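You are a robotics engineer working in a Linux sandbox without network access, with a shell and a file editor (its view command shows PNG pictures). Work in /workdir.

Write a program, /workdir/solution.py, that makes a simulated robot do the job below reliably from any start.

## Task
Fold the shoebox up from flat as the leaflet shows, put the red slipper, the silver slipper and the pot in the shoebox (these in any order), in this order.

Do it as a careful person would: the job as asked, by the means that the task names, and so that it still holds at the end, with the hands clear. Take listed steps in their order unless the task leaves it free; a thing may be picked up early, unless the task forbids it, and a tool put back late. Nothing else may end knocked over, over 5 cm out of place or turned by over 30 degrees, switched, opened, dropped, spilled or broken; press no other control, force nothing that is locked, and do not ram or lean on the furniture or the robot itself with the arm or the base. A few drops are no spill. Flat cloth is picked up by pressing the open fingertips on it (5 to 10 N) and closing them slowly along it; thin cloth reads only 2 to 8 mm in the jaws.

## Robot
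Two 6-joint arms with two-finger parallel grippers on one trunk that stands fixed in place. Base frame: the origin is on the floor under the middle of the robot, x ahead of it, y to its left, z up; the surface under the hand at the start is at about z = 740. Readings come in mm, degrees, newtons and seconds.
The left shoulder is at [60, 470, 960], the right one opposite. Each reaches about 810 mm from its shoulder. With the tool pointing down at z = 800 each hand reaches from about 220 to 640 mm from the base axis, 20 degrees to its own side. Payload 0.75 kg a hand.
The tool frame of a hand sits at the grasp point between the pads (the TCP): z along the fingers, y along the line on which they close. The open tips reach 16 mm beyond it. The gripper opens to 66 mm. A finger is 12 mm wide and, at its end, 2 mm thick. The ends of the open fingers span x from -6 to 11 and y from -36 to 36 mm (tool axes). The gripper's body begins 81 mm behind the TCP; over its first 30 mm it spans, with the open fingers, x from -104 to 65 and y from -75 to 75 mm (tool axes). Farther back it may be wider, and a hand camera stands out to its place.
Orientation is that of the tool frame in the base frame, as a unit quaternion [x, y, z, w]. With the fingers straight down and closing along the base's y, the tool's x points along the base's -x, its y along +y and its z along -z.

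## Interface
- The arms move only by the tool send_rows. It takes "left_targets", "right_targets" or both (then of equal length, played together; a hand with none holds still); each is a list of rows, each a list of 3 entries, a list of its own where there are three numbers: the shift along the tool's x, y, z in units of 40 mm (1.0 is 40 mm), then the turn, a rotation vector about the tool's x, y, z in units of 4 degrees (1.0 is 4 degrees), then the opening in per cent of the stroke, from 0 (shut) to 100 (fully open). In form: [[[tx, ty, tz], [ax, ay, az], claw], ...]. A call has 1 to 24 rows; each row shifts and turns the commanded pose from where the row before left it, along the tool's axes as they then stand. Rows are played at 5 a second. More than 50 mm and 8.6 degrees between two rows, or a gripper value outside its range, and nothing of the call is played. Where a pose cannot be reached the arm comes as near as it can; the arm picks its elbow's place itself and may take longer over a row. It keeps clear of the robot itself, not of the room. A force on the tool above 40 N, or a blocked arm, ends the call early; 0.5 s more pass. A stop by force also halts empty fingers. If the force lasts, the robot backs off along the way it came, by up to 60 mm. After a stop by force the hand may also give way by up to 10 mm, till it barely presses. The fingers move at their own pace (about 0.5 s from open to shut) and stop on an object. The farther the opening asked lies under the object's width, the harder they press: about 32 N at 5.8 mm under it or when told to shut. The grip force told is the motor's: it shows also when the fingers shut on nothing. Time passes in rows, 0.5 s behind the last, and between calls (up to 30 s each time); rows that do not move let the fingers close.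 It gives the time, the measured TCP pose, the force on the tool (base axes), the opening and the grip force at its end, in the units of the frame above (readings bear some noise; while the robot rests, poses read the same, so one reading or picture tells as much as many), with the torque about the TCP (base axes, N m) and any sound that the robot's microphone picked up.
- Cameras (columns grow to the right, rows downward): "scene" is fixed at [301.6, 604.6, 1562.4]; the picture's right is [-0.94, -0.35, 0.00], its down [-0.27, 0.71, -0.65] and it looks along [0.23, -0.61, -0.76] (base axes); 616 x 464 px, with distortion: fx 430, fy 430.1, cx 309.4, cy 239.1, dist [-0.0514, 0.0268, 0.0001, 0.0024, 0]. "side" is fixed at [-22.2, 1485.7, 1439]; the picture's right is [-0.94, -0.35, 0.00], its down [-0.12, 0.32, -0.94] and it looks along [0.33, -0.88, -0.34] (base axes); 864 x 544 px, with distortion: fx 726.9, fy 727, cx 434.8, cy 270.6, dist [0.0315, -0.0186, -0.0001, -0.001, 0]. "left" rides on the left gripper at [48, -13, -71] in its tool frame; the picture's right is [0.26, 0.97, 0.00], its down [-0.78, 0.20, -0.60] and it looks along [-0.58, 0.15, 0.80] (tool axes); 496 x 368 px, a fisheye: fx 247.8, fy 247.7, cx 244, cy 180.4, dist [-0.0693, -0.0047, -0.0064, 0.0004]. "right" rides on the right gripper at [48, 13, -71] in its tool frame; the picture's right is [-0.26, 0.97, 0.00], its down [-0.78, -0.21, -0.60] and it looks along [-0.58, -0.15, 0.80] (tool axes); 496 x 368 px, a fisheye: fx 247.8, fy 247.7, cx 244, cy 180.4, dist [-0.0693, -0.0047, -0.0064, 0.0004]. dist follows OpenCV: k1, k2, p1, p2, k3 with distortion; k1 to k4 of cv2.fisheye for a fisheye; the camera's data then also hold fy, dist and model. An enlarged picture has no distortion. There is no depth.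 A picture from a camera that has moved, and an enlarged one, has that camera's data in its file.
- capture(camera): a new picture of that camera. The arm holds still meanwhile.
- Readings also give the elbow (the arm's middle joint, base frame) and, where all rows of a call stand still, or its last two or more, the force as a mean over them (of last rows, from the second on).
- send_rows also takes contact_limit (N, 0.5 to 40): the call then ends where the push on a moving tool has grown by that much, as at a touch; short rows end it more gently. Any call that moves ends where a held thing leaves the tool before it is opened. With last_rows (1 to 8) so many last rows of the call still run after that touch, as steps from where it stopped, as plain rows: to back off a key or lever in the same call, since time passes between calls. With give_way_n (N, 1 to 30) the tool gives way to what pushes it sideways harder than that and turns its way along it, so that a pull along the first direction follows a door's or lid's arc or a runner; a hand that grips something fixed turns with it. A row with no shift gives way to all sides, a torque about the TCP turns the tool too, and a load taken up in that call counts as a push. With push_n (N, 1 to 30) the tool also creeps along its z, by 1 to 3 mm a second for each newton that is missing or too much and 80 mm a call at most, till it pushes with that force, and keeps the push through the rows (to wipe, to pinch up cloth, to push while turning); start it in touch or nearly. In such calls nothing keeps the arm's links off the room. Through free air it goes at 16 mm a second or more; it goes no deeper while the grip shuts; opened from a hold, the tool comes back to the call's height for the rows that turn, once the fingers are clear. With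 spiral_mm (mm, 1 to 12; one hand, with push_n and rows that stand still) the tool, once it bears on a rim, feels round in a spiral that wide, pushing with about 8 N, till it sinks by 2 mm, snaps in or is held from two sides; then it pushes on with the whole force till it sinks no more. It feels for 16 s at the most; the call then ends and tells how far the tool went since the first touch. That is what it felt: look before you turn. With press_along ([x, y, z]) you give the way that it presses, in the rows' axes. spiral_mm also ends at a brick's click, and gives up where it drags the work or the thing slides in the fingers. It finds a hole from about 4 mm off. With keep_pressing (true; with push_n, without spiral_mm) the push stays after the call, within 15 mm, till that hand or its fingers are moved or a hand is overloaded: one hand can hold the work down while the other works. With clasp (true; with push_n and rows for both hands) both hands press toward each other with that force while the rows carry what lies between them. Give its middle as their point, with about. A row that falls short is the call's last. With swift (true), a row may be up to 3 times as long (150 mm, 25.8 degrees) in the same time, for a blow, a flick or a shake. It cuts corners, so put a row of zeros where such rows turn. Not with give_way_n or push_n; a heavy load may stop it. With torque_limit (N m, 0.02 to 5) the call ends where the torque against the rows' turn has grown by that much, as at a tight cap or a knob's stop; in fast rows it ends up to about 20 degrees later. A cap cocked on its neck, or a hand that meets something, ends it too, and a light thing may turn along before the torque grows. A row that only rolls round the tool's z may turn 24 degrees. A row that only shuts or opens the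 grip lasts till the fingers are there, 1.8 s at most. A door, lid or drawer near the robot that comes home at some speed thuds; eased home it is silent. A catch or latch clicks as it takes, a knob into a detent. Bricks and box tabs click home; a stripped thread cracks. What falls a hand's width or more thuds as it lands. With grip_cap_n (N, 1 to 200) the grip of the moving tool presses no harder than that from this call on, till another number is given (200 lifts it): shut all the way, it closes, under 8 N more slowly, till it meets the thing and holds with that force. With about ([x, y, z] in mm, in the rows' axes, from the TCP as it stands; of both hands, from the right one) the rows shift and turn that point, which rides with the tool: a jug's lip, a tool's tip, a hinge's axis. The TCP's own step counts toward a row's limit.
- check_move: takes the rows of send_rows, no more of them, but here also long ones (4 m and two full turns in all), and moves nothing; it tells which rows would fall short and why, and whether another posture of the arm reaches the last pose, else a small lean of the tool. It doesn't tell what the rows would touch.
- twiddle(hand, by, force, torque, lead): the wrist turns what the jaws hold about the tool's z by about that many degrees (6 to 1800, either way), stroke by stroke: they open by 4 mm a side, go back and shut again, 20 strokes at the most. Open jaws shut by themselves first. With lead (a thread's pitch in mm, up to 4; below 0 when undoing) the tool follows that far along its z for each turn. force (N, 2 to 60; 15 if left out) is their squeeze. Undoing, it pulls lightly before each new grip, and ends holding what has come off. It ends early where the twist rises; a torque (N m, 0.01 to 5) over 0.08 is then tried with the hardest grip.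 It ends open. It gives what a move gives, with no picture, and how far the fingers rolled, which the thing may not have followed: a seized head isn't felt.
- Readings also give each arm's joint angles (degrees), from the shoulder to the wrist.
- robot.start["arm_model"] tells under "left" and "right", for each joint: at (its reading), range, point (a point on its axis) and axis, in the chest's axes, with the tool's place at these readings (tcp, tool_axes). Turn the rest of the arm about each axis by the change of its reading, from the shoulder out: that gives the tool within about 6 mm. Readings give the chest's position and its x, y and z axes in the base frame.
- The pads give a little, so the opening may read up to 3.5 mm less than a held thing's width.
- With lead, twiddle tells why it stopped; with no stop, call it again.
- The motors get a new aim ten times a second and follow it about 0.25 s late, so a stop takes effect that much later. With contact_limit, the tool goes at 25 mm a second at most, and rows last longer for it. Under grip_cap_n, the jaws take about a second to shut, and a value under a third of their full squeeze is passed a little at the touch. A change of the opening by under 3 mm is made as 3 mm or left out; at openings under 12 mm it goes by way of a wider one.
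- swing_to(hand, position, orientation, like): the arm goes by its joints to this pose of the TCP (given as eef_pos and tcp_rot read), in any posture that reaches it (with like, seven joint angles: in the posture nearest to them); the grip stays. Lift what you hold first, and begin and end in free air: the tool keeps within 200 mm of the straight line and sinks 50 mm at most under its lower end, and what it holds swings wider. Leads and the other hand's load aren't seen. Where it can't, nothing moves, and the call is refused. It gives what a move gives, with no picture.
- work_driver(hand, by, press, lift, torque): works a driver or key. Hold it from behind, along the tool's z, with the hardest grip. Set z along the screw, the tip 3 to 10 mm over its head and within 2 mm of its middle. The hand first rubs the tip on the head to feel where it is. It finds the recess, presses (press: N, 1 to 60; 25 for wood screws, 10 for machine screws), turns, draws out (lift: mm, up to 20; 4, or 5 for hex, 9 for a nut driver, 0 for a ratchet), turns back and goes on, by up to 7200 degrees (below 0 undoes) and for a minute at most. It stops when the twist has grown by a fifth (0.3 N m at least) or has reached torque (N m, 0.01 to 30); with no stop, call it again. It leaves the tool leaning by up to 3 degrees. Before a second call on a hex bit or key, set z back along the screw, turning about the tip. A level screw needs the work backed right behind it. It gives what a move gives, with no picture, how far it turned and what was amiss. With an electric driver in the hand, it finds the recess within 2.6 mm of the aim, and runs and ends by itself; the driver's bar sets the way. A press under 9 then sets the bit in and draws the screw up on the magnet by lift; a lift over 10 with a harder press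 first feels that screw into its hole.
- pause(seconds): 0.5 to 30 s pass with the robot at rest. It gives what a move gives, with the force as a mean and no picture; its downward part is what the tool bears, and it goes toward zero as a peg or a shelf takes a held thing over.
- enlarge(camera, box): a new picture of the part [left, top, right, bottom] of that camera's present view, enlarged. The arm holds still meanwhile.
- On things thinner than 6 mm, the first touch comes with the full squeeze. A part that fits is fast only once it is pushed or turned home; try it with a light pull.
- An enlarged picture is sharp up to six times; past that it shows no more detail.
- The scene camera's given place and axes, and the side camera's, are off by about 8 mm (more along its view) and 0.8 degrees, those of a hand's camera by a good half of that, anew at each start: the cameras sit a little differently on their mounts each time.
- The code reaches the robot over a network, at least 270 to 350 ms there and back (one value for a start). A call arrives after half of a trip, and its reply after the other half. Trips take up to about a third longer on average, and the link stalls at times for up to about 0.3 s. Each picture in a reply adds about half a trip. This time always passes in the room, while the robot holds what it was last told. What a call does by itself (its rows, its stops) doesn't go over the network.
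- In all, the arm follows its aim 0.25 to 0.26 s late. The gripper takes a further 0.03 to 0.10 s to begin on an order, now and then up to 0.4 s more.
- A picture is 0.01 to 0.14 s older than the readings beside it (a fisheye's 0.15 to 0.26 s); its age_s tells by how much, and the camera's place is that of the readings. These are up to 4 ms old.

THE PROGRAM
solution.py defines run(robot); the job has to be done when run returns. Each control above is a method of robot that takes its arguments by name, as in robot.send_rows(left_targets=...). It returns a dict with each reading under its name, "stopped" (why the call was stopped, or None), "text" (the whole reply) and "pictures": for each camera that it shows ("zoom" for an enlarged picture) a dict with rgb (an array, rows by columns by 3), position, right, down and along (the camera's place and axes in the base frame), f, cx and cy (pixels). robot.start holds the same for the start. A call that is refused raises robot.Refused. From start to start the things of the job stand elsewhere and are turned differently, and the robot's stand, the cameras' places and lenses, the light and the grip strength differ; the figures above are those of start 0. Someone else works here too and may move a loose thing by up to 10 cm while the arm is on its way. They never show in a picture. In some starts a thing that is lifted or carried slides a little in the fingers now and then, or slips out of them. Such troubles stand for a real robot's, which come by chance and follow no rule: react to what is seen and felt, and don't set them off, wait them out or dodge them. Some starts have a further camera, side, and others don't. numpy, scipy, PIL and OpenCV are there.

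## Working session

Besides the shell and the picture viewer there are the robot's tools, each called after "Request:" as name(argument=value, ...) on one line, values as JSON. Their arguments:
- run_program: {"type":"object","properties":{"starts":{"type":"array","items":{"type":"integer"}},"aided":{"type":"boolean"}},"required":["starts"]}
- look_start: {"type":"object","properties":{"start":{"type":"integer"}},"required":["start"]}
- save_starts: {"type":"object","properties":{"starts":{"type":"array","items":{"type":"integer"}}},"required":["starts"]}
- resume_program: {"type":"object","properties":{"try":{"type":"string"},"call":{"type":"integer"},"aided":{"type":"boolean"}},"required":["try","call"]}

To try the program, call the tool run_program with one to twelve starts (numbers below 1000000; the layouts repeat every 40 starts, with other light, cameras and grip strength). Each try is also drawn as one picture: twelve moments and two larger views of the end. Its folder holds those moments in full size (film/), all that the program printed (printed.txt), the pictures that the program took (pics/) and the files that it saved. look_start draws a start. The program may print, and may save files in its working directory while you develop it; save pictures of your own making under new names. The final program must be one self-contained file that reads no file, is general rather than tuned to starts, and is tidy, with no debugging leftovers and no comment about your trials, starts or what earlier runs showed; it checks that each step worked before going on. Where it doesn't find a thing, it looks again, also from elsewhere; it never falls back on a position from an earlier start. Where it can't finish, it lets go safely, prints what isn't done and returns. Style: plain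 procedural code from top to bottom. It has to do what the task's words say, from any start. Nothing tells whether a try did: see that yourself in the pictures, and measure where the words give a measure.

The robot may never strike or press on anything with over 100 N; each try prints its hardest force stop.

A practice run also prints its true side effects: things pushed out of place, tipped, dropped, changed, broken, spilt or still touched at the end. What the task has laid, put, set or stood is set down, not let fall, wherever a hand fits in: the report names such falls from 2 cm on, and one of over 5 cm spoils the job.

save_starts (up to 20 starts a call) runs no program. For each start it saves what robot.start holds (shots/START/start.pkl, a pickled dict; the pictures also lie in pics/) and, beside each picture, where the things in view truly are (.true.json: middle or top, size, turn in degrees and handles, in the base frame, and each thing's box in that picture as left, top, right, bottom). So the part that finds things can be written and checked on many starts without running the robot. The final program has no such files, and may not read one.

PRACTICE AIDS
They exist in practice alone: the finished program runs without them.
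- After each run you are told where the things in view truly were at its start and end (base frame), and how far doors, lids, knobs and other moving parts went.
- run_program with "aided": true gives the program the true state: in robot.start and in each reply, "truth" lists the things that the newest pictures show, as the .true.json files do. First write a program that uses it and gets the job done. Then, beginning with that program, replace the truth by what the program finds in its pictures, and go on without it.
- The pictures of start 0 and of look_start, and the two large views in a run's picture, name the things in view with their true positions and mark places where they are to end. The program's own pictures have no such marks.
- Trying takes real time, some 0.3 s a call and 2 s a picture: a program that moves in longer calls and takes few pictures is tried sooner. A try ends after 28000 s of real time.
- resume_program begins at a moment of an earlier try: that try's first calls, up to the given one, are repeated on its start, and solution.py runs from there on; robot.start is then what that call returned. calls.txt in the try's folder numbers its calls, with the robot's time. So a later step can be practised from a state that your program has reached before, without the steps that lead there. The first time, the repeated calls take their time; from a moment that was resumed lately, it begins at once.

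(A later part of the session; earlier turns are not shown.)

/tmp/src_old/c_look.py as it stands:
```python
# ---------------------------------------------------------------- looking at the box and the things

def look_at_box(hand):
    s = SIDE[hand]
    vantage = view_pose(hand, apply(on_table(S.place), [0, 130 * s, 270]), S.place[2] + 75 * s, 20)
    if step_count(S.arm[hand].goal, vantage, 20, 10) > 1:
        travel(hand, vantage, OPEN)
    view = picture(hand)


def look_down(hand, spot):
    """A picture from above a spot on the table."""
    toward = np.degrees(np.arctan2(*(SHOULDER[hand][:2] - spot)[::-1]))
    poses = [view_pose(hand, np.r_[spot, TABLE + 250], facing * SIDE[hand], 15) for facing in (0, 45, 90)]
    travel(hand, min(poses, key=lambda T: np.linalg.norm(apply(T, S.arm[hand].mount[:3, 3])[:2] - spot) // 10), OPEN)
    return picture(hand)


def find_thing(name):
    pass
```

```bash
cd /workdir; ls runs/054_start88 | head -50; cat runs/054_start88/printed.txt | tail -20; cat /tmp/t2.py; wc -l src/*.py
```

```text
calls.txt
film
film.png
log.txt
pics
printed.txt
shot_0003.pkl
shot_0005.pkl
shot_0008.pkl
shot_0011.pkl
shot_0013.pkl
shot_0015.pkl
shot_0017.pkl
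shot_0019.pkl
shot_0021.pkl
shot_0023.pkl
shot_0025.pkl
shot_0028.pkl
shot_0030.pkl
shot_0032.pkl
shot_0034.pkl
shot_0036.pkl
shot_0038.pkl
shot_0040.pkl
shot_0042.pkl
shot_0046.pkl
shot_0049.pkl
shot_0051.pkl
shot_0053.pkl
shot_0055.pkl
shot_0057.pkl
shot_0059.pkl
shot_0061.pkl
shot_0063.pkl
shot_0065.pkl
shot_0067.pkl
shot_0069.pkl
shot_0071.pkl
shot_0073.pkl
shot_0075.pkl
shot_0077.pkl
shot_0079.pkl
shot_0081.pkl
shot_0083.pkl
shot_0085.pkl
shot_0087.pkl
shot_0089.pkl
shot_0091.pkl
shot_0094.pkl
shot_0096.pkl
Not done: folding the shoebox, putting the red slipper in it, putting the silver slipper in it, putting the pot in it. The pot is not to be seen.
import sys,glob,pickle; sys.path.insert(0,'/workdir/dev'); import wrap, numpy as np
m=wrap.load(); S=m.S
class R:
    def capture(s,camera): return {'pictures':{camera:s.pic}}
for d in sorted(glob.glob('/workdir/runs/048_*')+glob.glob('/workdir/runs/052_*')):
    s=pickle.load(open(sorted(glob.glob(d+'/shot_*.pkl'))[-1],'rb'))
    vars(S).update(pickle.loads(s['S'])); S.robot=R(); S.robot.pic=s['pic']
    f=m.spot_things(m.picture(s['camera']))
    print(d[-11:],s['tag'],[f"{k} {t.score:.2f} in{m.inside_walls(t.centre):.0f}" for k,t in f.items()])
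  368 src/a_base.py
  383 src/b_see.py
  254 src/c_look.py
  206 src/d_fold.py
  147 src/e_plan.py
  150 src/f_pack.py
  122 src/g_run.py
 1630 total
```

```bash
cd /workdir; cat src/c_look.py
```

```text
# ---------------------------------------------------------------- looking for the things

SLIPPERS = ('red slipper', 'silver slipper')
THINGS = SLIPPERS + ('pot',)
# One side of a slipper's rim from toe to heel, and points on its toe cap: along it, across it and up.
SLIPPER_RIM = [(-60, 3, 12), (-55, 11, 12), (-47, 17, 12), (-36, 21, 13), (-22, 23, 16), (-10, 21, 20), (0, 19, 21),
               (12, 17, 24), (25, 15, 27), (38, 12, 30), (50, 8, 33), (58, 3, 35)]
TOE_CAP = [(-52, 5, 16), (-44, 12, 18), (-26, 14, 22), (-25, 4, 25)]


def shape_of(name):
    """A thing's size, points on it as it shows from above, points just beside it, and the score of a full match."""
    if name == 'pot':
        ring = np.array([heading(a) for a in range(0, 360, 30)])
        lid, beside = np.r_[ring * 15, ring[::2] * 8] + W * 39, ring * 23 + W * 39
        return SimpleNamespace(length=37, width=37, on=lid, off=beside, turns=[0], full=1.0)
    rim, cap = (np.r_[half, np.multiply(half, [1, -1, 1])] for half in (SLIPPER_RIM, TOE_CAP))
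    outward = np.c_[rim[:, 0] - rim[:, 0].clip(-38, 46), rim[:, 1], 0 * rim[:, 2]]
    beside = rim + 9 * outward / np.linalg.norm(outward, axis=1, keepdims=True)
    return SimpleNamespace(length=127, width=52, on=np.r_[rim, cap], off=beside, turns=range(0, 360, 10), full=0.85)


SHAPES = {name: shape_of(name) for name in THINGS}


def ramp(values, low, high):
    return np.clip((values - low) / (high - low), 0, 1)


def grid(*axes):
    return np.stack(np.meshgrid(*axes, indexing='ij'), -1).reshape(-1, len(axes))


def busy_map(view):
    """How sharply the brightness changes at each pixel."""
    grey = view.light.mean(-1)
    return np.hypot(cv2.Sobel(grey, cv2.CV_32F, 1, 0), cv2.Sobel(grey, cv2.CV_32F, 0, 1)) / 8


def off_walls(view):
    """The pixels that no standing part of the box covers."""
    mask = np.ones(view.lit.shape, np.uint8)
    for name, T in panel_frames(S.place, S.folds).items():
        if abs(T[2, 2]) < 0.9:
            outline = PANELS[name].outline
            for pixel in pixels(view, apply(T, grid(*map(np.arange, outline.min(0), outline.max(0) + 1, [3] * 3)))):
                cv2.circle(mask, pixel.astype(int).tolist(), 6, 0, -1)
    return mask


def thing_evidence(view, table):
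    """For each thing, how much each pixel looks like it. Colours are taken against that of the wood."""
    place = pixels(view, table)
    place = place[(sample(S.arm[view.camera].clear_view & view.lit, place) > 0.99) & (sample(view.magenta, place) < 0.1)]
    if len(place) < 20:
        return {}
    red, green, blue = (view.light[..., k] - np.median(sample(view.light[..., k], place)) for k in range(3))
    busy = busy_map(view)
    busy = ramp(cv2.GaussianBlur(busy, (0, 0), 0.8) - np.median(sample(busy, place)), 0.01, 0.05)
    near_red = cv2.dilate(ramp(red - green, 0.3, 0.7), disc(3))
    pale = ramp(blue - green, 0.08, 0.17) * ramp(np.maximum(red + blue - 2 * green - 0.15, view.magenta), 0.18, 0.08)
    return {'red slipper': np.maximum(busy * near_red, ramp(red - green, 0.9, 1.2)),
            'silver slipper': np.maximum(busy, pale) * (1 - 0.7 * near_red) * ramp(red - green, 0.7, 0.3),
            'pot': pale * ramp(green, -0.5, -0.2)}


def match_shape(view, evidence, shape, poses):
    """How well the shape fits at each of the poses (x, y, turn). What cannot be seen counts against it."""
    clear = S.arm[view.camera].clear_view & cv2.dilate(np.uint8(view.lit), disc(12))

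    def mean_at(points, unseen):
        flat = (poses[:, :2] @ [1, 1j])[:, None] + np.exp(1j * np.radians(poses[:, 2:])) * (points[:, :2] @ [1, 1j])
        points = np.stack([flat.real, flat.imag, TABLE + points[:, 2] + 0 * flat.real], -1)
        values = sample(cv2.GaussianBlur(np.where(clear, evidence, unseen), (0, 0), 0.8), pixels(view, points), unseen)
        return np.where(on_map(S.off_leaflet, cast(view.pose[:3, 3], points)) > 0, values, unseen).mean(1)

    return mean_at(shape.on, 0.0) - 0.7 * mean_at(shape.off, 0.7)


def spot_things(view):
    """The things that show in a hand's picture."""
    offsets = grid(*[np.arange(-330, 331, 6.0)] * 2)
    spots = view.pose[:2, 3] + offsets[np.hypot(*offsets.T) < 0.9 * (view.pose[2, 3] - TABLE)]
    spots = spots[(on_map(S.inside_table, spots) > 5) & (on_map(S.off_leaflet, spots) > 10)]
    table, free, found = np.c_[spots, np.full(len(spots), TABLE)], off_walls(view), {}
    for name, evidence in thing_evidence(view, table).items():
        shape, evidence = SHAPES[name], evidence * free
        nearby = cv2.blur(evidence * S.arm[view.camera].clear_view, (41, 41) if name in SLIPPERS else (15, 15))
        likely = spots[np.argsort(-sample(nearby, pixels(view, table + W * shape.on[:, 2].mean())))[:900]]
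        poses = np.c_[np.repeat(likely, len(shape.turns), 0), np.tile(shape.turns, len(likely))]
        for size in (2, 0.7, 0):
            scores = match_shape(view, evidence, shape, poses)
            best = poses[scores.argmax()]
            poses = best + size * grid(*[np.arange(-3, 4)] * 3)
        found[name] = SimpleNamespace(centre=best[:2], turn=best[2], length=shape.length, width=shape.width,
                                      score=scores.max() / shape.full)
    return {name: thing for name, thing in found.items()
            if thing.score > 0.62 and not any(other.score > thing.score and overlap(thing, other) for other in found.values())}


def distance_to(thing, points):
    """How far points lie from a thing's outline."""
    axis, half = heading(thing.turn)[:2], (thing.length - thing.width) / 2
    offset = points[..., :2] - thing.centre
    return np.linalg.norm(offset - np.clip(offset @ axis, -half, half)[..., None] * axis, axis=-1) - thing.width / 2


def overlap(thing, other):
    return min(distance_to(other, thing.centre), distance_to(thing, other.centre)) < 5


def look_down(spot):
    """A picture from above a spot on the table, taken by the hand on that side."""
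    hand = 'left' if spot[1] > 0 else 'right'
    poses = [view_pose(hand, np.r_[spot, TABLE + 250], facing * SIDE[hand], 15) for facing in (0, 45, 90)]
    park(OTHER[hand])
    travel(hand, min(poses, key=lambda T: np.linalg.norm(apply(T, S.arm[hand].mount[:3, 3])[:2] - spot) // 10), OPEN)
    return picture(hand)


def find_thing(name, glimpses=()):
    """Look for a thing where it was last seen or glimpsed, and then all over the table, till it shows straight below."""
    glimpsed = sorted((things[name] for things in glimpses if name in things), key=lambda thing: -thing.score)
    spots = [S.things[name].centre] if name in S.things else [thing.centre for thing in glimpsed]
    tour = grid(np.arange(250.0, 600, 110), np.arange(-600.0, 601, 150))
    tour = tour[(on_map(S.inside_table, tour) > 0) & (on_map(S.off_leaflet, tour) > 40)]
    spots += sorted(tour, key=lambda spot: np.linalg.norm(spot - (spots[0] if spots else S.place[:2])))
    visited = []
    while spots:
        spot = spots.pop(0)
        if all(np.linalg.norm(spot - other) > 30 for other in visited):
            visited.append(spot)
            thing = spot_things(look_down(spot)).get(name)
            if thing and np.linalg.norm(thing.centre - spot) < 40:
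                S.things[name] = thing
                return thing
            if thing:
                spots.insert(0, thing.centre)
    raise Stuck(f'the {name} is not to be seen')


# ---------------------------------------------------------------- looking at the box

# Where a hand looks at its own end of the box from, given as for the calibration.
VANTAGES = ((0, 140, 280, 75, 20, 0), (-110, 150, 250, 75, 20, 15), (90, 190, 260, 75, 25, -15))


def picture_of_box(hand, vantage):
    u, v, height, facing, lean, side_lean = vantage
    s = SIDE[hand]
    pose = view_pose(hand, apply(on_table(S.place), [u, v * s, height]), S.place[2] + facing * s, lean, side_lean * s)
    if step_count(S.arm[hand].goal, pose, 20, 10) > 1:
        travel(hand, pose, OPEN)
    view = picture(hand)
    view.lit = view.lit & (S.arm[hand].clear_view > 0)
    return view


def has_clicked():
    """Whether both tabs of the end wall in work have clicked home."""
    return S.heard.count('click') >= 2


def with_angles(part, angles):
    """The folds with a part at these angles: a wall's or an ear's one, or an end's outer wall and the bend at its top."""
    folds = {**S.folds, part: angles[0]}
    if part in WALL_NAME.values():
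        folds.update({f'{hand} {part} ear': np.interp(angles[0], [60, 85], [0, EAR_SPLAY]) for hand in HANDS})
    if 'outer' in part:
        folds.update({part.replace('outer', name): angles[1] / 2 for name in ('top', 'inner')})
    return folds


def scan_part(views, part):
    """Set a part to the angles at which the box best covers the pink, and its raised edges lie on sharp lines."""
    cell, size, evidence = 1.5, 400, []
    table = np.c_[S.place[:2] + (grid(*[np.arange(size)] * 2) - size // 2) * cell, np.full(size * size, TABLE)]
    for view in views:
        pink = pink_at(view, table) * (on_map(S.off_leaflet, table) > 0)
        sharp = (ramp(cv2.GaussianBlur(busy_map(view), (0, 0), 1.2), 0.02, 0.09) - 0.3) * S.arm[view.camera].clear_view
        evidence.append((view, pink.reshape(size, size) * cell ** 2, sharp))
    edged = part.replace('outer', 'inner')

    def agreement(angles):
        folds = with_angles(part, angles)
        marks = apply(panel_frames(S.place, folds)[edged], MARKS[edged][:, 0])
        marks = marks[marks[:, 2] > TABLE + 25]
        return sum((pink * shadow(view.pose[:3, 3], S.place, folds, cell, size)).sum()
                   + 20 * sample(sharp, pixels(view, marks)).sum() for view, pink, sharp in evidence)

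    if 'outer' in part:
        choices = grid(np.arange(0, 121, 7.5), np.arange(0, 181, 20))
    else:
        choices = grid(np.arange(-45 if 'ear' in part else 0, 131, 3))
    for step in (3, 1, 0):
        best = max(choices, key=agreement)
        changes = grid(*[np.arange(-2, 3), np.arange(-4, 5, 2)][:len(best)])
        choices = np.clip(best + step * changes, -50 * ('ear' in part), 180)
    if 'outer' in part and 70 < best[0] < 106 and (best[1] > 130 or has_clicked()):
        best = 90, 180
    S.folds = with_angles(part, best)


def fit_box(view):
    """Fit the box's place and its standing walls and ears to its outline. Gives the share of the outline that fits."""
    hand, eye = view.camera, view.pose[:3, 3]
    free = [name for name in ('front', 'back', f'{hand} front ear', f'{hand} back ear') if abs(S.folds[name]) > 20]
    spread = np.r_[8, 8, 3, np.full(len(free), 0.7 if S.folds[f'{hand} outer'] > 75 else 3)]
    chosen = outline_marks(eye, S.place, S.folds)

    def state(x):
        return S.place + x[:3], {**S.folds, **{name: S.folds[name] + change for name, change in zip(free, x[3:])}}

    def project(x):
        return pixels(view, np.concatenate([apply(T, chosen[name]) for name, T in faces(eye, *state(x)).items()]))

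    x, _, visible, matched = fit_edges(view, project, spread, (10, 7, 5, 3, 3))
    S.place, S.folds = state(x)
    return matched.sum() / max(40, visible.sum())


def read_box(views, expected, part):
    """Find the angles of the part in doubt and the box's place by turns. Gives the share of the outline that fits."""
    upright = {wall: 90 for wall in WALL_NAME.values() if expected[wall] > 75}
    for _ in range(2):
        S.folds = {**expected, **upright}
        if part:
            scan_part(views, part)
        share = fit_box(views[0])
    return share


def look_at_box(hand):
    """Find where the box lies and how the part in doubt stands. If that is not as expected, look from two more sides."""
    part = S.doubt if S.doubt and not S.doubt.startswith(OTHER[hand]) else None
    expected = dict(S.folds)
    for shift, turn in ((0, 0) if part else (50, 12), (130, 30), (130, 30), (400, 60), (50, 12)):
        views, before = [picture_of_box(hand, VANTAGES[0])], S.place
        if shift:
            wider = [picture('scene'), picture_of_box(hand, VANTAGES[1])] if shift > 200 else []
            S.place = search_box(views + wider, S.place, expected, shift, turn)[0]
        share = read_box(views, expected, part)
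        surprise = max(abs(S.folds[name] - expected[name]) for name in expected) > 15
        if part and (share < 0.75 or surprise or 'outer' in part and not has_clicked()):
            share = read_box(views + [picture_of_box(hand, vantage) for vantage in VANTAGES[1:]], expected, part)
        if share > 0.65 and np.linalg.norm((S.place - before) * [1, 1, 3]) < 45:
            S.doubt, S.box_seen = None if part else S.doubt, True
            return
        if share < 0.4:
            S.place = before
    S.folds = expected
    raise Halted('the shoebox is not to be made out')
```

```bash
cd /workdir; cat src/b_see.py
```

```text
# ---------------------------------------------------------------- pictures

# The map of the table: its near right corner, its size in cells and the size of a cell.
MAP_X, MAP_Y, MAP_SHAPE, CELL = 60.0, -720.0, (200, 360), 4.0


def picture(camera):
    """A new picture, with the camera's best known pose."""
    shot = S.robot.capture(camera=camera)['pictures'][camera]
    light = np.log(cv2.GaussianBlur(shot['rgb'].astype(np.float32), (0, 0), 0.7) + 8)
    view = SimpleNamespace(camera=camera, lens=shot, pose=camera_frame(shot), light=light)
    view.magenta = light[..., 0] + light[..., 2] - 2 * light[..., 1]
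    view.lit = light[..., 0] > np.percentile(light[..., 0], 80) - 1.15
    if camera in HANDS:
        view.q = joints_for(camera, view.pose @ np.linalg.inv(S.arm[camera].mount))
        view.pose = camera_pose(camera, view.q, S.arm[camera].errors)
    return view


def camera_frame(shot):
    axes = np.column_stack([shot['right'], shot['down'], shot['along']])
    return frame(Rotation.from_matrix(axes).as_matrix(), shot['position'])


def camera_pose(hand, q, errors):
    return true_pose(hand, q, errors) @ nudge(errors[12:]) @ S.arm[hand].mount


def cast(eye, points, level=TABLE):
    """Where the lines of sight to these points cross a level."""
    return (eye + (points - eye) * ((eye[2] - level) / (eye[2] - points[..., 2:])))[..., :2]


def pixels(view, points, pose=None):
    """Where points of the base frame show in the picture; far outside it if they do not."""
    lens, pose = view.lens, view.pose if pose is None else pose
    x, y, z = np.moveaxis((points - pose[:3, 3]) @ pose[:3, :3], -1, 0)
    k = lens.get('dist', np.zeros(5))
    angle = np.arctan2(np.hypot(x, y), z)
    if lens.get('model') == 'fisheye':
        scale = angle * np.polyval([k[3], k[2], k[1], k[0], 1], angle ** 2) / (np.hypot(x, y) + 1e-9)
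        a, b, unseen = x * scale, y * scale, angle > 1.0
    else:
        a, b, unseen = x / np.maximum(z, 1), y / np.maximum(z, 1), angle > 0.85
        r2 = a * a + b * b
        gain = np.polyval([k[4], k[1], k[0], 1], r2)
        a, b = a * gain + 2 * k[2] * a * b + k[3] * (r2 + 2 * a * a), b * gain + 2 * k[3] * a * b + k[2] * (r2 + 2 * b * b)
    place = np.stack([lens['f'] * a + lens['cx'], lens.get('fy', lens['f']) * b + lens['cy']], -1)
    for level in (PLATFORM_LOW, PLATFORM_Z):
        unseen |= cast(pose[:3, 3], points, level)[..., 0] < PLATFORM_X
    place[unseen] = -1000
    return place


def sample(image, places, outside=0.0):
    return map_coordinates(image.astype(np.float32), [places[..., 1], places[..., 0]], order=1, cval=outside)


def disc(radius):
    return cv2.getStructuringElement(cv2.MORPH_ELLIPSE, (2 * radius + 1, 2 * radius + 1))


def map_points():
    i, j = np.indices(MAP_SHAPE)
    return np.stack([MAP_X + i * CELL, MAP_Y + j * CELL, np.full(MAP_SHAPE, TABLE)], -1)


def on_map(layer, points):
    """The values of a map at points of the base frame."""
    return map_coordinates(layer, [(points[..., 0] - MAP_X) / CELL, (points[..., 1] - MAP_Y) / CELL], order=1, mode='nearest')


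# ---------------------------------------------------------------- the box

CARD = 1.7
HALF_WIDTH, HALF_LENGTH, EAR_HINGE, WALL = 76.0, 105.7, 103.4, 57.0
WALL_EDGE, FLAP_EDGE = 133.2, 223.0
WALL_NAME = {-1: 'front', 1: 'back'}
# Creasing a long wall bends its ears outward by about this angle.
EAR_SPLAY = -38


def box_panels():
    """Each panel of the blank: its parent, the direction in which it leaves it, its hinge's distance
    from the middle, and its outline as it lies flat, beginning at one end of the hinge."""
    panels = {'floor': (None, U, 0, [(-76, -105.7), (76, -105.7), (76, 105.7), (-76, 105.7)])}
    ear = np.array([(131.7, 103.4), (128.5, 152), (116, 174.3), (82, 174.3), (78.3, 170.5), (78.3, 103.4)])
    for across, wall in WALL_NAME.items():
        outline = np.array([(76, -103.4), (133.2, -103.4), (133.2, 103.4), (76, 103.4)]) * [across, 1]
        panels[wall] = ('floor', U * across, HALF_WIDTH, outline)
        for hand, s in SIDE.items():
            panels[f'{hand} {wall} ear'] = (wall, V * s, EAR_HINGE, ear * [across, s])
    for hand, s in SIDE.items():
        parent = 'floor'
        for name, near, far, wide, narrow in (('outer', 105.7, 162.7, 77.2, 77.2), ('top', 162.7, 167.6, 74.5, 74.5),
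                                              ('inner', 167.6, 223, 74.5, 71)):
            outline = np.array([(wide, near), (narrow, far), (-narrow, far), (-wide, near)]) * [1, s]
            panels[f'{hand} {name}'] = (parent, V * s, near, outline)
            parent = f'{hand} {name}'
    return {name: SimpleNamespace(parent=parent, out=out, hinge=hinge, outline=np.c_[outline, np.zeros(len(outline))])
            for name, (parent, out, hinge, outline) in panels.items()}


PANELS = box_panels()


def panel_frames(place, folds):
    """For each panel, the frame that carries its flat outline to where it stands."""
    frames = {}
    for name, panel in PANELS.items():
        if panel.parent is None:
            frames[name] = shifted(on_table(place), W * CARD / 2)
        else:
            turn = Rotation.from_rotvec(np.cross(panel.out, W) * np.radians(folds[name])).as_matrix()
            frames[name] = frames[panel.parent] @ frame(turn, (np.eye(3) - turn) @ panel.out * panel.hinge)
    return frames


def faces(eye, place, folds):
    """As panel_frames, for the face of each panel that is turned to the eye."""
    return {name: shifted(T, T[:3, 2] * CARD / 2 * np.sign((eye - T[:3, 3]) @ T[:3, 2]))
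            for name, T in panel_frames(place, folds).items()}


def shadow(eye, place, folds, cell, size):
    """The part of the table that the box hides from the eye, as a square map round the box's middle."""
    mask = np.zeros((size, size), np.uint8)
    for name, T in faces(eye, place, folds).items():
        corners = (cast(eye, apply(T, PANELS[name].outline)) - place[:2]) / cell + size // 2
        cv2.fillConvexPoly(mask, np.round(corners[:, ::-1] * 16).astype(np.int32), 1, shift=4)
    return mask


def box_cover(points, place, folds, eye):
    """Whether the box hides these points of the table from the eye."""
    cells = np.moveaxis(points[..., :2] - place[:2], -1, 0) / 2 + 250
    return map_coordinates(shadow(eye, place, folds, 2.0, 500), cells, order=0)


def edge_marks(name):
    """Marks along a flat panel's edges: each a point, one beside it on the edge and one inside the panel."""
    outline, marks = PANELS[name].outline, []
    for a, b in zip(outline, np.roll(outline, -1, 0)):
        length = np.linalg.norm(b - a)
        if length < 9:
            continue
        along = (b - a) / length
        inward = np.cross(W, along) * np.sign(np.cross(W, along) @ (outline.mean(0) - a))
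        for point in a + np.linspace(2.5, length - 2.5, int(length / 4))[:, None] * along:
            tab = abs(point[1]) > FLAP_EDGE - 1 and 24 < abs(point[0]) < 57
            if not tab:
                marks.append([point, point + along, point + inward])
    return np.array(marks)


MARKS = {name: edge_marks(name) for name in PANELS}


def outline_marks(eye, place, folds):
    """For each panel, the marks that the eye sees against the table."""
    mask, chosen = shadow(eye, place, folds, 1.0, 900), {}
    for name, T in faces(eye, place, folds).items():
        point, beside, inside = np.moveaxis(cast(eye, apply(T, MARKS[name])), 1, 0)
        normal = (beside - point)[:, ::-1] * [1, -1]
        length = np.linalg.norm(normal, axis=1)
        normal /= length[:, None] + 1e-9
        depth = (normal * (inside - point)).sum(1)
        free = (abs(depth) > 0.2) & (length > 0.7)
        for distance in (3, 7):
            beyond = point - normal * np.sign(depth)[:, None] * distance - place[:2] + 450
            free &= map_coordinates(mask, beyond.T, order=0) == 0
        chosen[name] = MARKS[name][free]
    return chosen


def pink_at(view, points):
    """How far these points show in the box's colour (1) or in another (-1)."""
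    return sample(np.clip((view.magenta - 0.05) / 0.1, -1, 1) * view.lit, pixels(view, points))


def search_box(views, place, folds, shift, turn):
    """The place within `shift` and `turn` of the given one where the box best covers the pink in the pictures."""
    size, best = 161, (-np.inf, place)
    pink = np.pad(np.clip(sum(pink_at(view, map_points()) for view in views), -1, 1), size // 2)
    near = np.linalg.norm(map_points()[..., :2] - place[:2], axis=-1) <= shift
    for angle in place[2] + np.arange(-turn, turn + 1, 3):
        mask = shadow(views[0].pose[:3, 3], np.r_[place[:2], angle], folds, CELL, size)
        template = 2.0 * mask - cv2.dilate(mask, np.ones((17, 17), np.uint8))
        score = np.where(near, cv2.matchTemplate(pink, template.astype(np.float32), cv2.TM_CCORR) / abs(template).sum(), -1)
        cell = np.unravel_index(score.argmax(), MAP_SHAPE)
        if score[cell] > best[0]:
            best = score[cell], np.r_[map_points()[cell][:2], angle]
    return best[1], best[0]


def fit_edges(view, project, spread, radii):
    """Find the parameters x, of about the given spread, that lay the marks project(x) on the edges of the pink.
    Gives them, their covariance, and for each mark whether it could be seen and whether it lies on an edge."""
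    x = np.zeros(len(spread))
    for radius in radii:
        point, beside, inside = np.moveaxis(project(x), 1, 0)
        normal = (beside - point)[:, ::-1] * [1, -1]
        normal /= np.linalg.norm(normal, axis=1, keepdims=True) + 1e-9
        normal *= -np.sign((normal * (inside - point)).sum(1, keepdims=True))
        offsets = np.arange(-radius - 1.5, radius + 1.6, 0.5)
        line = point[:, None] + normal[:, None] * offsets[:, None]
        magenta, lit = np.minimum(sample(view.magenta, line), 0.45), sample(view.lit, line) > 0.5
        visible = lit[:, 6:] & lit[:, :-6]
        fall = (magenta[:, :-6] - magenta[:, 6:]) * visible * (magenta[:, 6:] < 0.15)
        found = fall.max(1) > max(0.08, 0.4 * np.percentile(fall.max(1), 90))
        near_best = abs(np.arange(fall.shape[1]) - fall.argmax(1)[:, None]) <= 4
        peak = np.maximum(fall - 0.6 * fall.max(1, keepdims=True), 0) * near_best
        target = point + normal * ((peak @ offsets[3:-3]) / (peak.sum(1) + 1e-9))[:, None]
        prior = np.diag((max(1, radius / 2) / spread) ** 2)
        for _ in range(3):
            now = project(x)[:, 0]
            miss = ((now - target) * normal).sum(1)
            slope = np.stack([((project(x + step)[:, 0] - now) * normal).sum(1) / 0.05 for step in np.eye(len(x)) * 0.05], 1)
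            weight = found * (abs(slope).max(1) < 100) / (1 + (miss / max(0.6, radius / 4)) ** 2)
            information = slope.T @ (slope * weight[:, None]) + prior
            x -= np.linalg.solve(information, slope.T @ (weight * miss) + prior @ x)
    return x, np.linalg.inv(information), visible.mean(1) > 0.8, found & (abs(miss) < 1.5)


# ---------------------------------------------------------------- finding the blank and calibrating the hands

# Poses for calibration: the camera's u, v and height over the blank, the way it faces, and the hand's lean
# toward that way and to the left of it. They are given for the left hand.
CALIBRATION_VIEWS = ((0, 170, 320, -90, 0, 0), (-30, 130, 290, 0, 10, 0), (0, 110, 290, 80, 20, 0), (-40, 60, 210, 45, 0, 22),
                     (0, 210, 220, -90, -22, 0), (-90, 100, 210, -30, -10, -20), (60, 140, 220, -140, 15, 20),
                     (40, 130, 300, -185, 15, 0))
ERROR_SPREAD = np.array([0.4, 0.4, 0.4, 2, 2.5, 2, 5, 5, 2, 0.3, 0.3, 0.3, 4, 4, 4, 0.5, 0.5, 0.5])


def view_pose(hand, eye, facing, lean, side_lean=0):
    """A tool pose with the camera at `eye`, or as near to it as the arm can bring it, ahead of the platform."""
    eye = np.r_[max(eye[0], PLATFORM_X + 70), eye[1:]]
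    back = W + np.tan(np.radians(lean)) * heading(facing) + np.tan(np.radians(side_lean)) * heading(facing + 90)
    T = tool_pose(NO_FORCE, -back, heading(facing + 90))
    T = shifted(T, eye - apply(T, S.arm[hand].mount[:3, 3]))
    shifts = np.array([r * heading(a) for r in range(0, 300, 10) for a in range(0, 360, 15)])
    poses = np.repeat(T[None], len(shifts), 0)
    poses[:, :3, 3] += shifts
    return poses[np.argmax(np.minimum(slack(hand, poses), 5))]


def find_blank():
    """Roughly where the flat blank lies."""
    views = [picture('scene')]
    for ahead, aside in ((350, 200), (450, 300), (300, 450)):
        for hand, s in SIDE.items():
            travel(hand, view_pose(hand, np.array([ahead, aside * s, TABLE + 360]), -80 * s, 5), OPEN)
            views.append(picture(hand))
            park(hand)
        place, score = search_box(views, np.array([400.0, 0, 0]), S.folds, 400, 90)
        if score > 0.4:
            return place
    raise Stuck('the flat shoebox is not to be seen')


def measure_camera(view, place, radii):
    """The camera's pose in the frame of the flat blank, and its covariance; None if the blank does not show well."""
    view.pose = camera_pose(view.camera, view.q, S.arm[view.camera].errors)
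    chosen = outline_marks(view.pose[:3, 3], place, S.folds)
    marks = apply(shifted(on_table(place), W * CARD), np.concatenate(list(chosen.values())))
    pivot = shifted(np.eye(4), W * 250)

    def pose(x):
        return view.pose @ pivot @ nudge(x) @ np.linalg.inv(pivot)

    spread = np.repeat([1.2, 0.25], 3) * radii[0]
    x, covariance, visible, matched = fit_edges(view, lambda x: pixels(view, marks, pose(x)), spread, radii)
    if matched.sum() < max(50, 0.5 * visible.sum()):
        return None
    return SimpleNamespace(view=view, pose=np.linalg.inv(on_table(place)) @ pose(x) @ pivot, pivot=pivot,
                           whiten=np.linalg.inv(np.linalg.cholesky(covariance + np.diag([0.5] * 3 + [0.1] * 3) ** 2)))


def fit_errors(sights):
    """Fit the blank's place and both arms' errors to the measured camera poses. Gives each sight's misfit."""
    def misfits(x):
        errors, rows = dict(zip(HANDS, x[3:].reshape(2, -1))), []
        for sight in sights:
            hand = sight.view.camera
            off = np.linalg.inv(on_table(x[:3]) @ sight.pose) @ camera_pose(hand, sight.view.q, errors[hand]) @ sight.pivot
            rows.append(sight.whiten @ np.r_[off[:3, 3], np.degrees(Rotation.from_matrix(off[:3, :3]).as_rotvec())])
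        return np.array(rows)

    start = np.r_[S.place, S.arm['left'].errors, S.arm['right'].errors]
    x = least_squares(lambda x: np.r_[misfits(x).ravel(), x[3:] / np.tile(ERROR_SPREAD, 2)], start,
                      loss='soft_l1', f_scale=2, max_nfev=12).x
    S.place = x[:3]
    for hand, errors in zip(HANDS, x[3:].reshape(2, -1)):
        S.arm[hand].errors = errors
        S.arm[hand].goal = true_pose(hand, S.arm[hand].q)
    return np.sqrt((misfits(x) ** 2).mean(1))


def calibrate():
    """Learn from pictures of the blank how far the hands truly are from their readings. Gives the pictures."""
    for _ in range(3):
        S.place, views, sights = find_blank(), [], []
        for hand, s in SIDE.items():
            for u, v, height, facing, lean, side_lean in CALIBRATION_VIEWS:
                eye = apply(on_table(S.place), [u, v * s, height])
                travel(hand, view_pose(hand, eye, facing * s, lean, side_lean * s))
                views.append(picture(hand))
                sight = measure_camera(views[-1], search_box(views[-1:], S.place, S.folds, 120, 12)[0], (16, 12, 8, 5, 3, 3))
                if sight:
                    sights.append(sight)
                    if sum(other.view.camera == hand for other in sights) in (1, 3):
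                        fit_errors(sights)
            park(hand)
        for _ in range(2):
            good = [sight for sight, misfit in zip(sights, fit_errors(sights)) if misfit < 2.5] if sights else []
            if good:
                fit_errors(good)
            sights = list(filter(None, (measure_camera(view, S.place, (8, 5, 3, 3)) for view in views)))
        if all(sum(sight.view.camera == hand for sight in good) >= 6 for hand in HANDS):
            return views
        for hand in HANDS:
            S.arm[hand].errors = np.zeros(18)
            S.arm[hand].goal = true_pose(hand, S.arm[hand].q)
    raise Stuck('the hands cannot be calibrated on the flat shoebox')


def map_table(views):
    """Map how far each point lies inside the table's near edge, and how far it lies from the leaflet."""
    points = map_points()
    blank = box_cover(points, S.place, S.folds, W * 1e5) > 0
    near = np.linalg.norm(points[..., :2] - S.place[:2], axis=-1) < 380
    layers = []
    for view in views:
        place = pixels(view, points)
        lit = sample(view.lit, place) > 0.99
        red, green, blue = (sample(view.light[..., k], place) for k in range(3))
        if (blank & lit).any():
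            yellow = green - blue - np.median((green - blue)[blank & lit])
            layer = [yellow / np.percentile(yellow[near & lit], 75), red - np.median(red[near & lit])]
            layers.append(np.ma.array(layer, mask=[~lit, ~lit]))
    wood, bright = np.ma.median(np.ma.array(layers), 0).filled(-1)
    y = np.arange(-500, 500, 10.0)

    def step_at(edge):
        line = np.stack([edge[0] + edge[1] * y, y], -1)
        return np.percentile(on_map(bright + 0.25 * wood, line + [5, 0]) - on_map(bright + 0.25 * wood, line - [5, 0]), 35)

    edges = np.array([(x, slope) for x in range(130, int(S.place[0]) - 60, 2) for slope in np.arange(-0.1, 0.1, 0.005)])
    steps = np.array([step_at(edge) for edge in edges])
    farthest = edges[steps >= min(0.07, steps.max()), 0].max()
    x, slope = edges[np.argmax(steps * (edges[:, 0] > farthest - 14))]
    S.inside_table = points[..., 0] - x - slope * points[..., 1]
    other = (wood < 0.55) & (wood > -1) & (points[..., 0] > S.place[0]) & (cv2.dilate(np.uint8(blank), disc(1)) == 0)
    _, labels, stats, _ = cv2.connectedComponentsWithStats(cv2.morphologyEx(np.uint8(other), cv2.MORPH_OPEN, disc(7)))
    large = 1 + np.flatnonzero(stats[1:, cv2.CC_STAT_AREA] * CELL ** 2 > 15000)
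    leaflet = cv2.dilate(np.uint8(np.isin(labels, large)), disc(5)) & other
    S.off_leaflet = (distance_transform_edt(1 - leaflet) - distance_transform_edt(leaflet)) * CELL


def mask_fingers(views):
    """Note the part of each hand's picture that its open fingers leave free: there the table shows its colours."""
    for hand in HANDS:
        count = 0
        for view in (view for view in views if view.camera == hand):
            colourful = np.ptp(view.light, axis=-1)
            count = count + (view.lit & (colourful > 0.5 * np.median(colourful[view.lit])))
        _, labels, stats, _ = cv2.connectedComponentsWithStats(cv2.morphologyEx(np.uint8(count >= 2), cv2.MORPH_OPEN, disc(4)))
        free = np.uint8(labels == 1 + stats[1:, cv2.CC_STAT_AREA].argmax())
        S.arm[hand].clear_view = cv2.erode(cv2.morphologyEx(free, cv2.MORPH_CLOSE, disc(9)), disc(4))


def begin(robot):
    S.robot, S.reply, S.heard, S.arm = robot, robot.start, '', {}
    S.folds = {name: 0.0 for name in PANELS if name != 'floor'}
    S.things, S.box_seen, S.doubt, S.caution = {}, True, None, 0
    for hand in HANDS:
        mount = np.linalg.inv(read_pose(hand)) @ camera_frame(robot.start['pictures'][hand])
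        S.arm[hand] = SimpleNamespace(mount=mount, errors=np.zeros(18), jaws=opening(hand))
        take_stock(hand)
    for hand in HANDS:
        park(hand)
```

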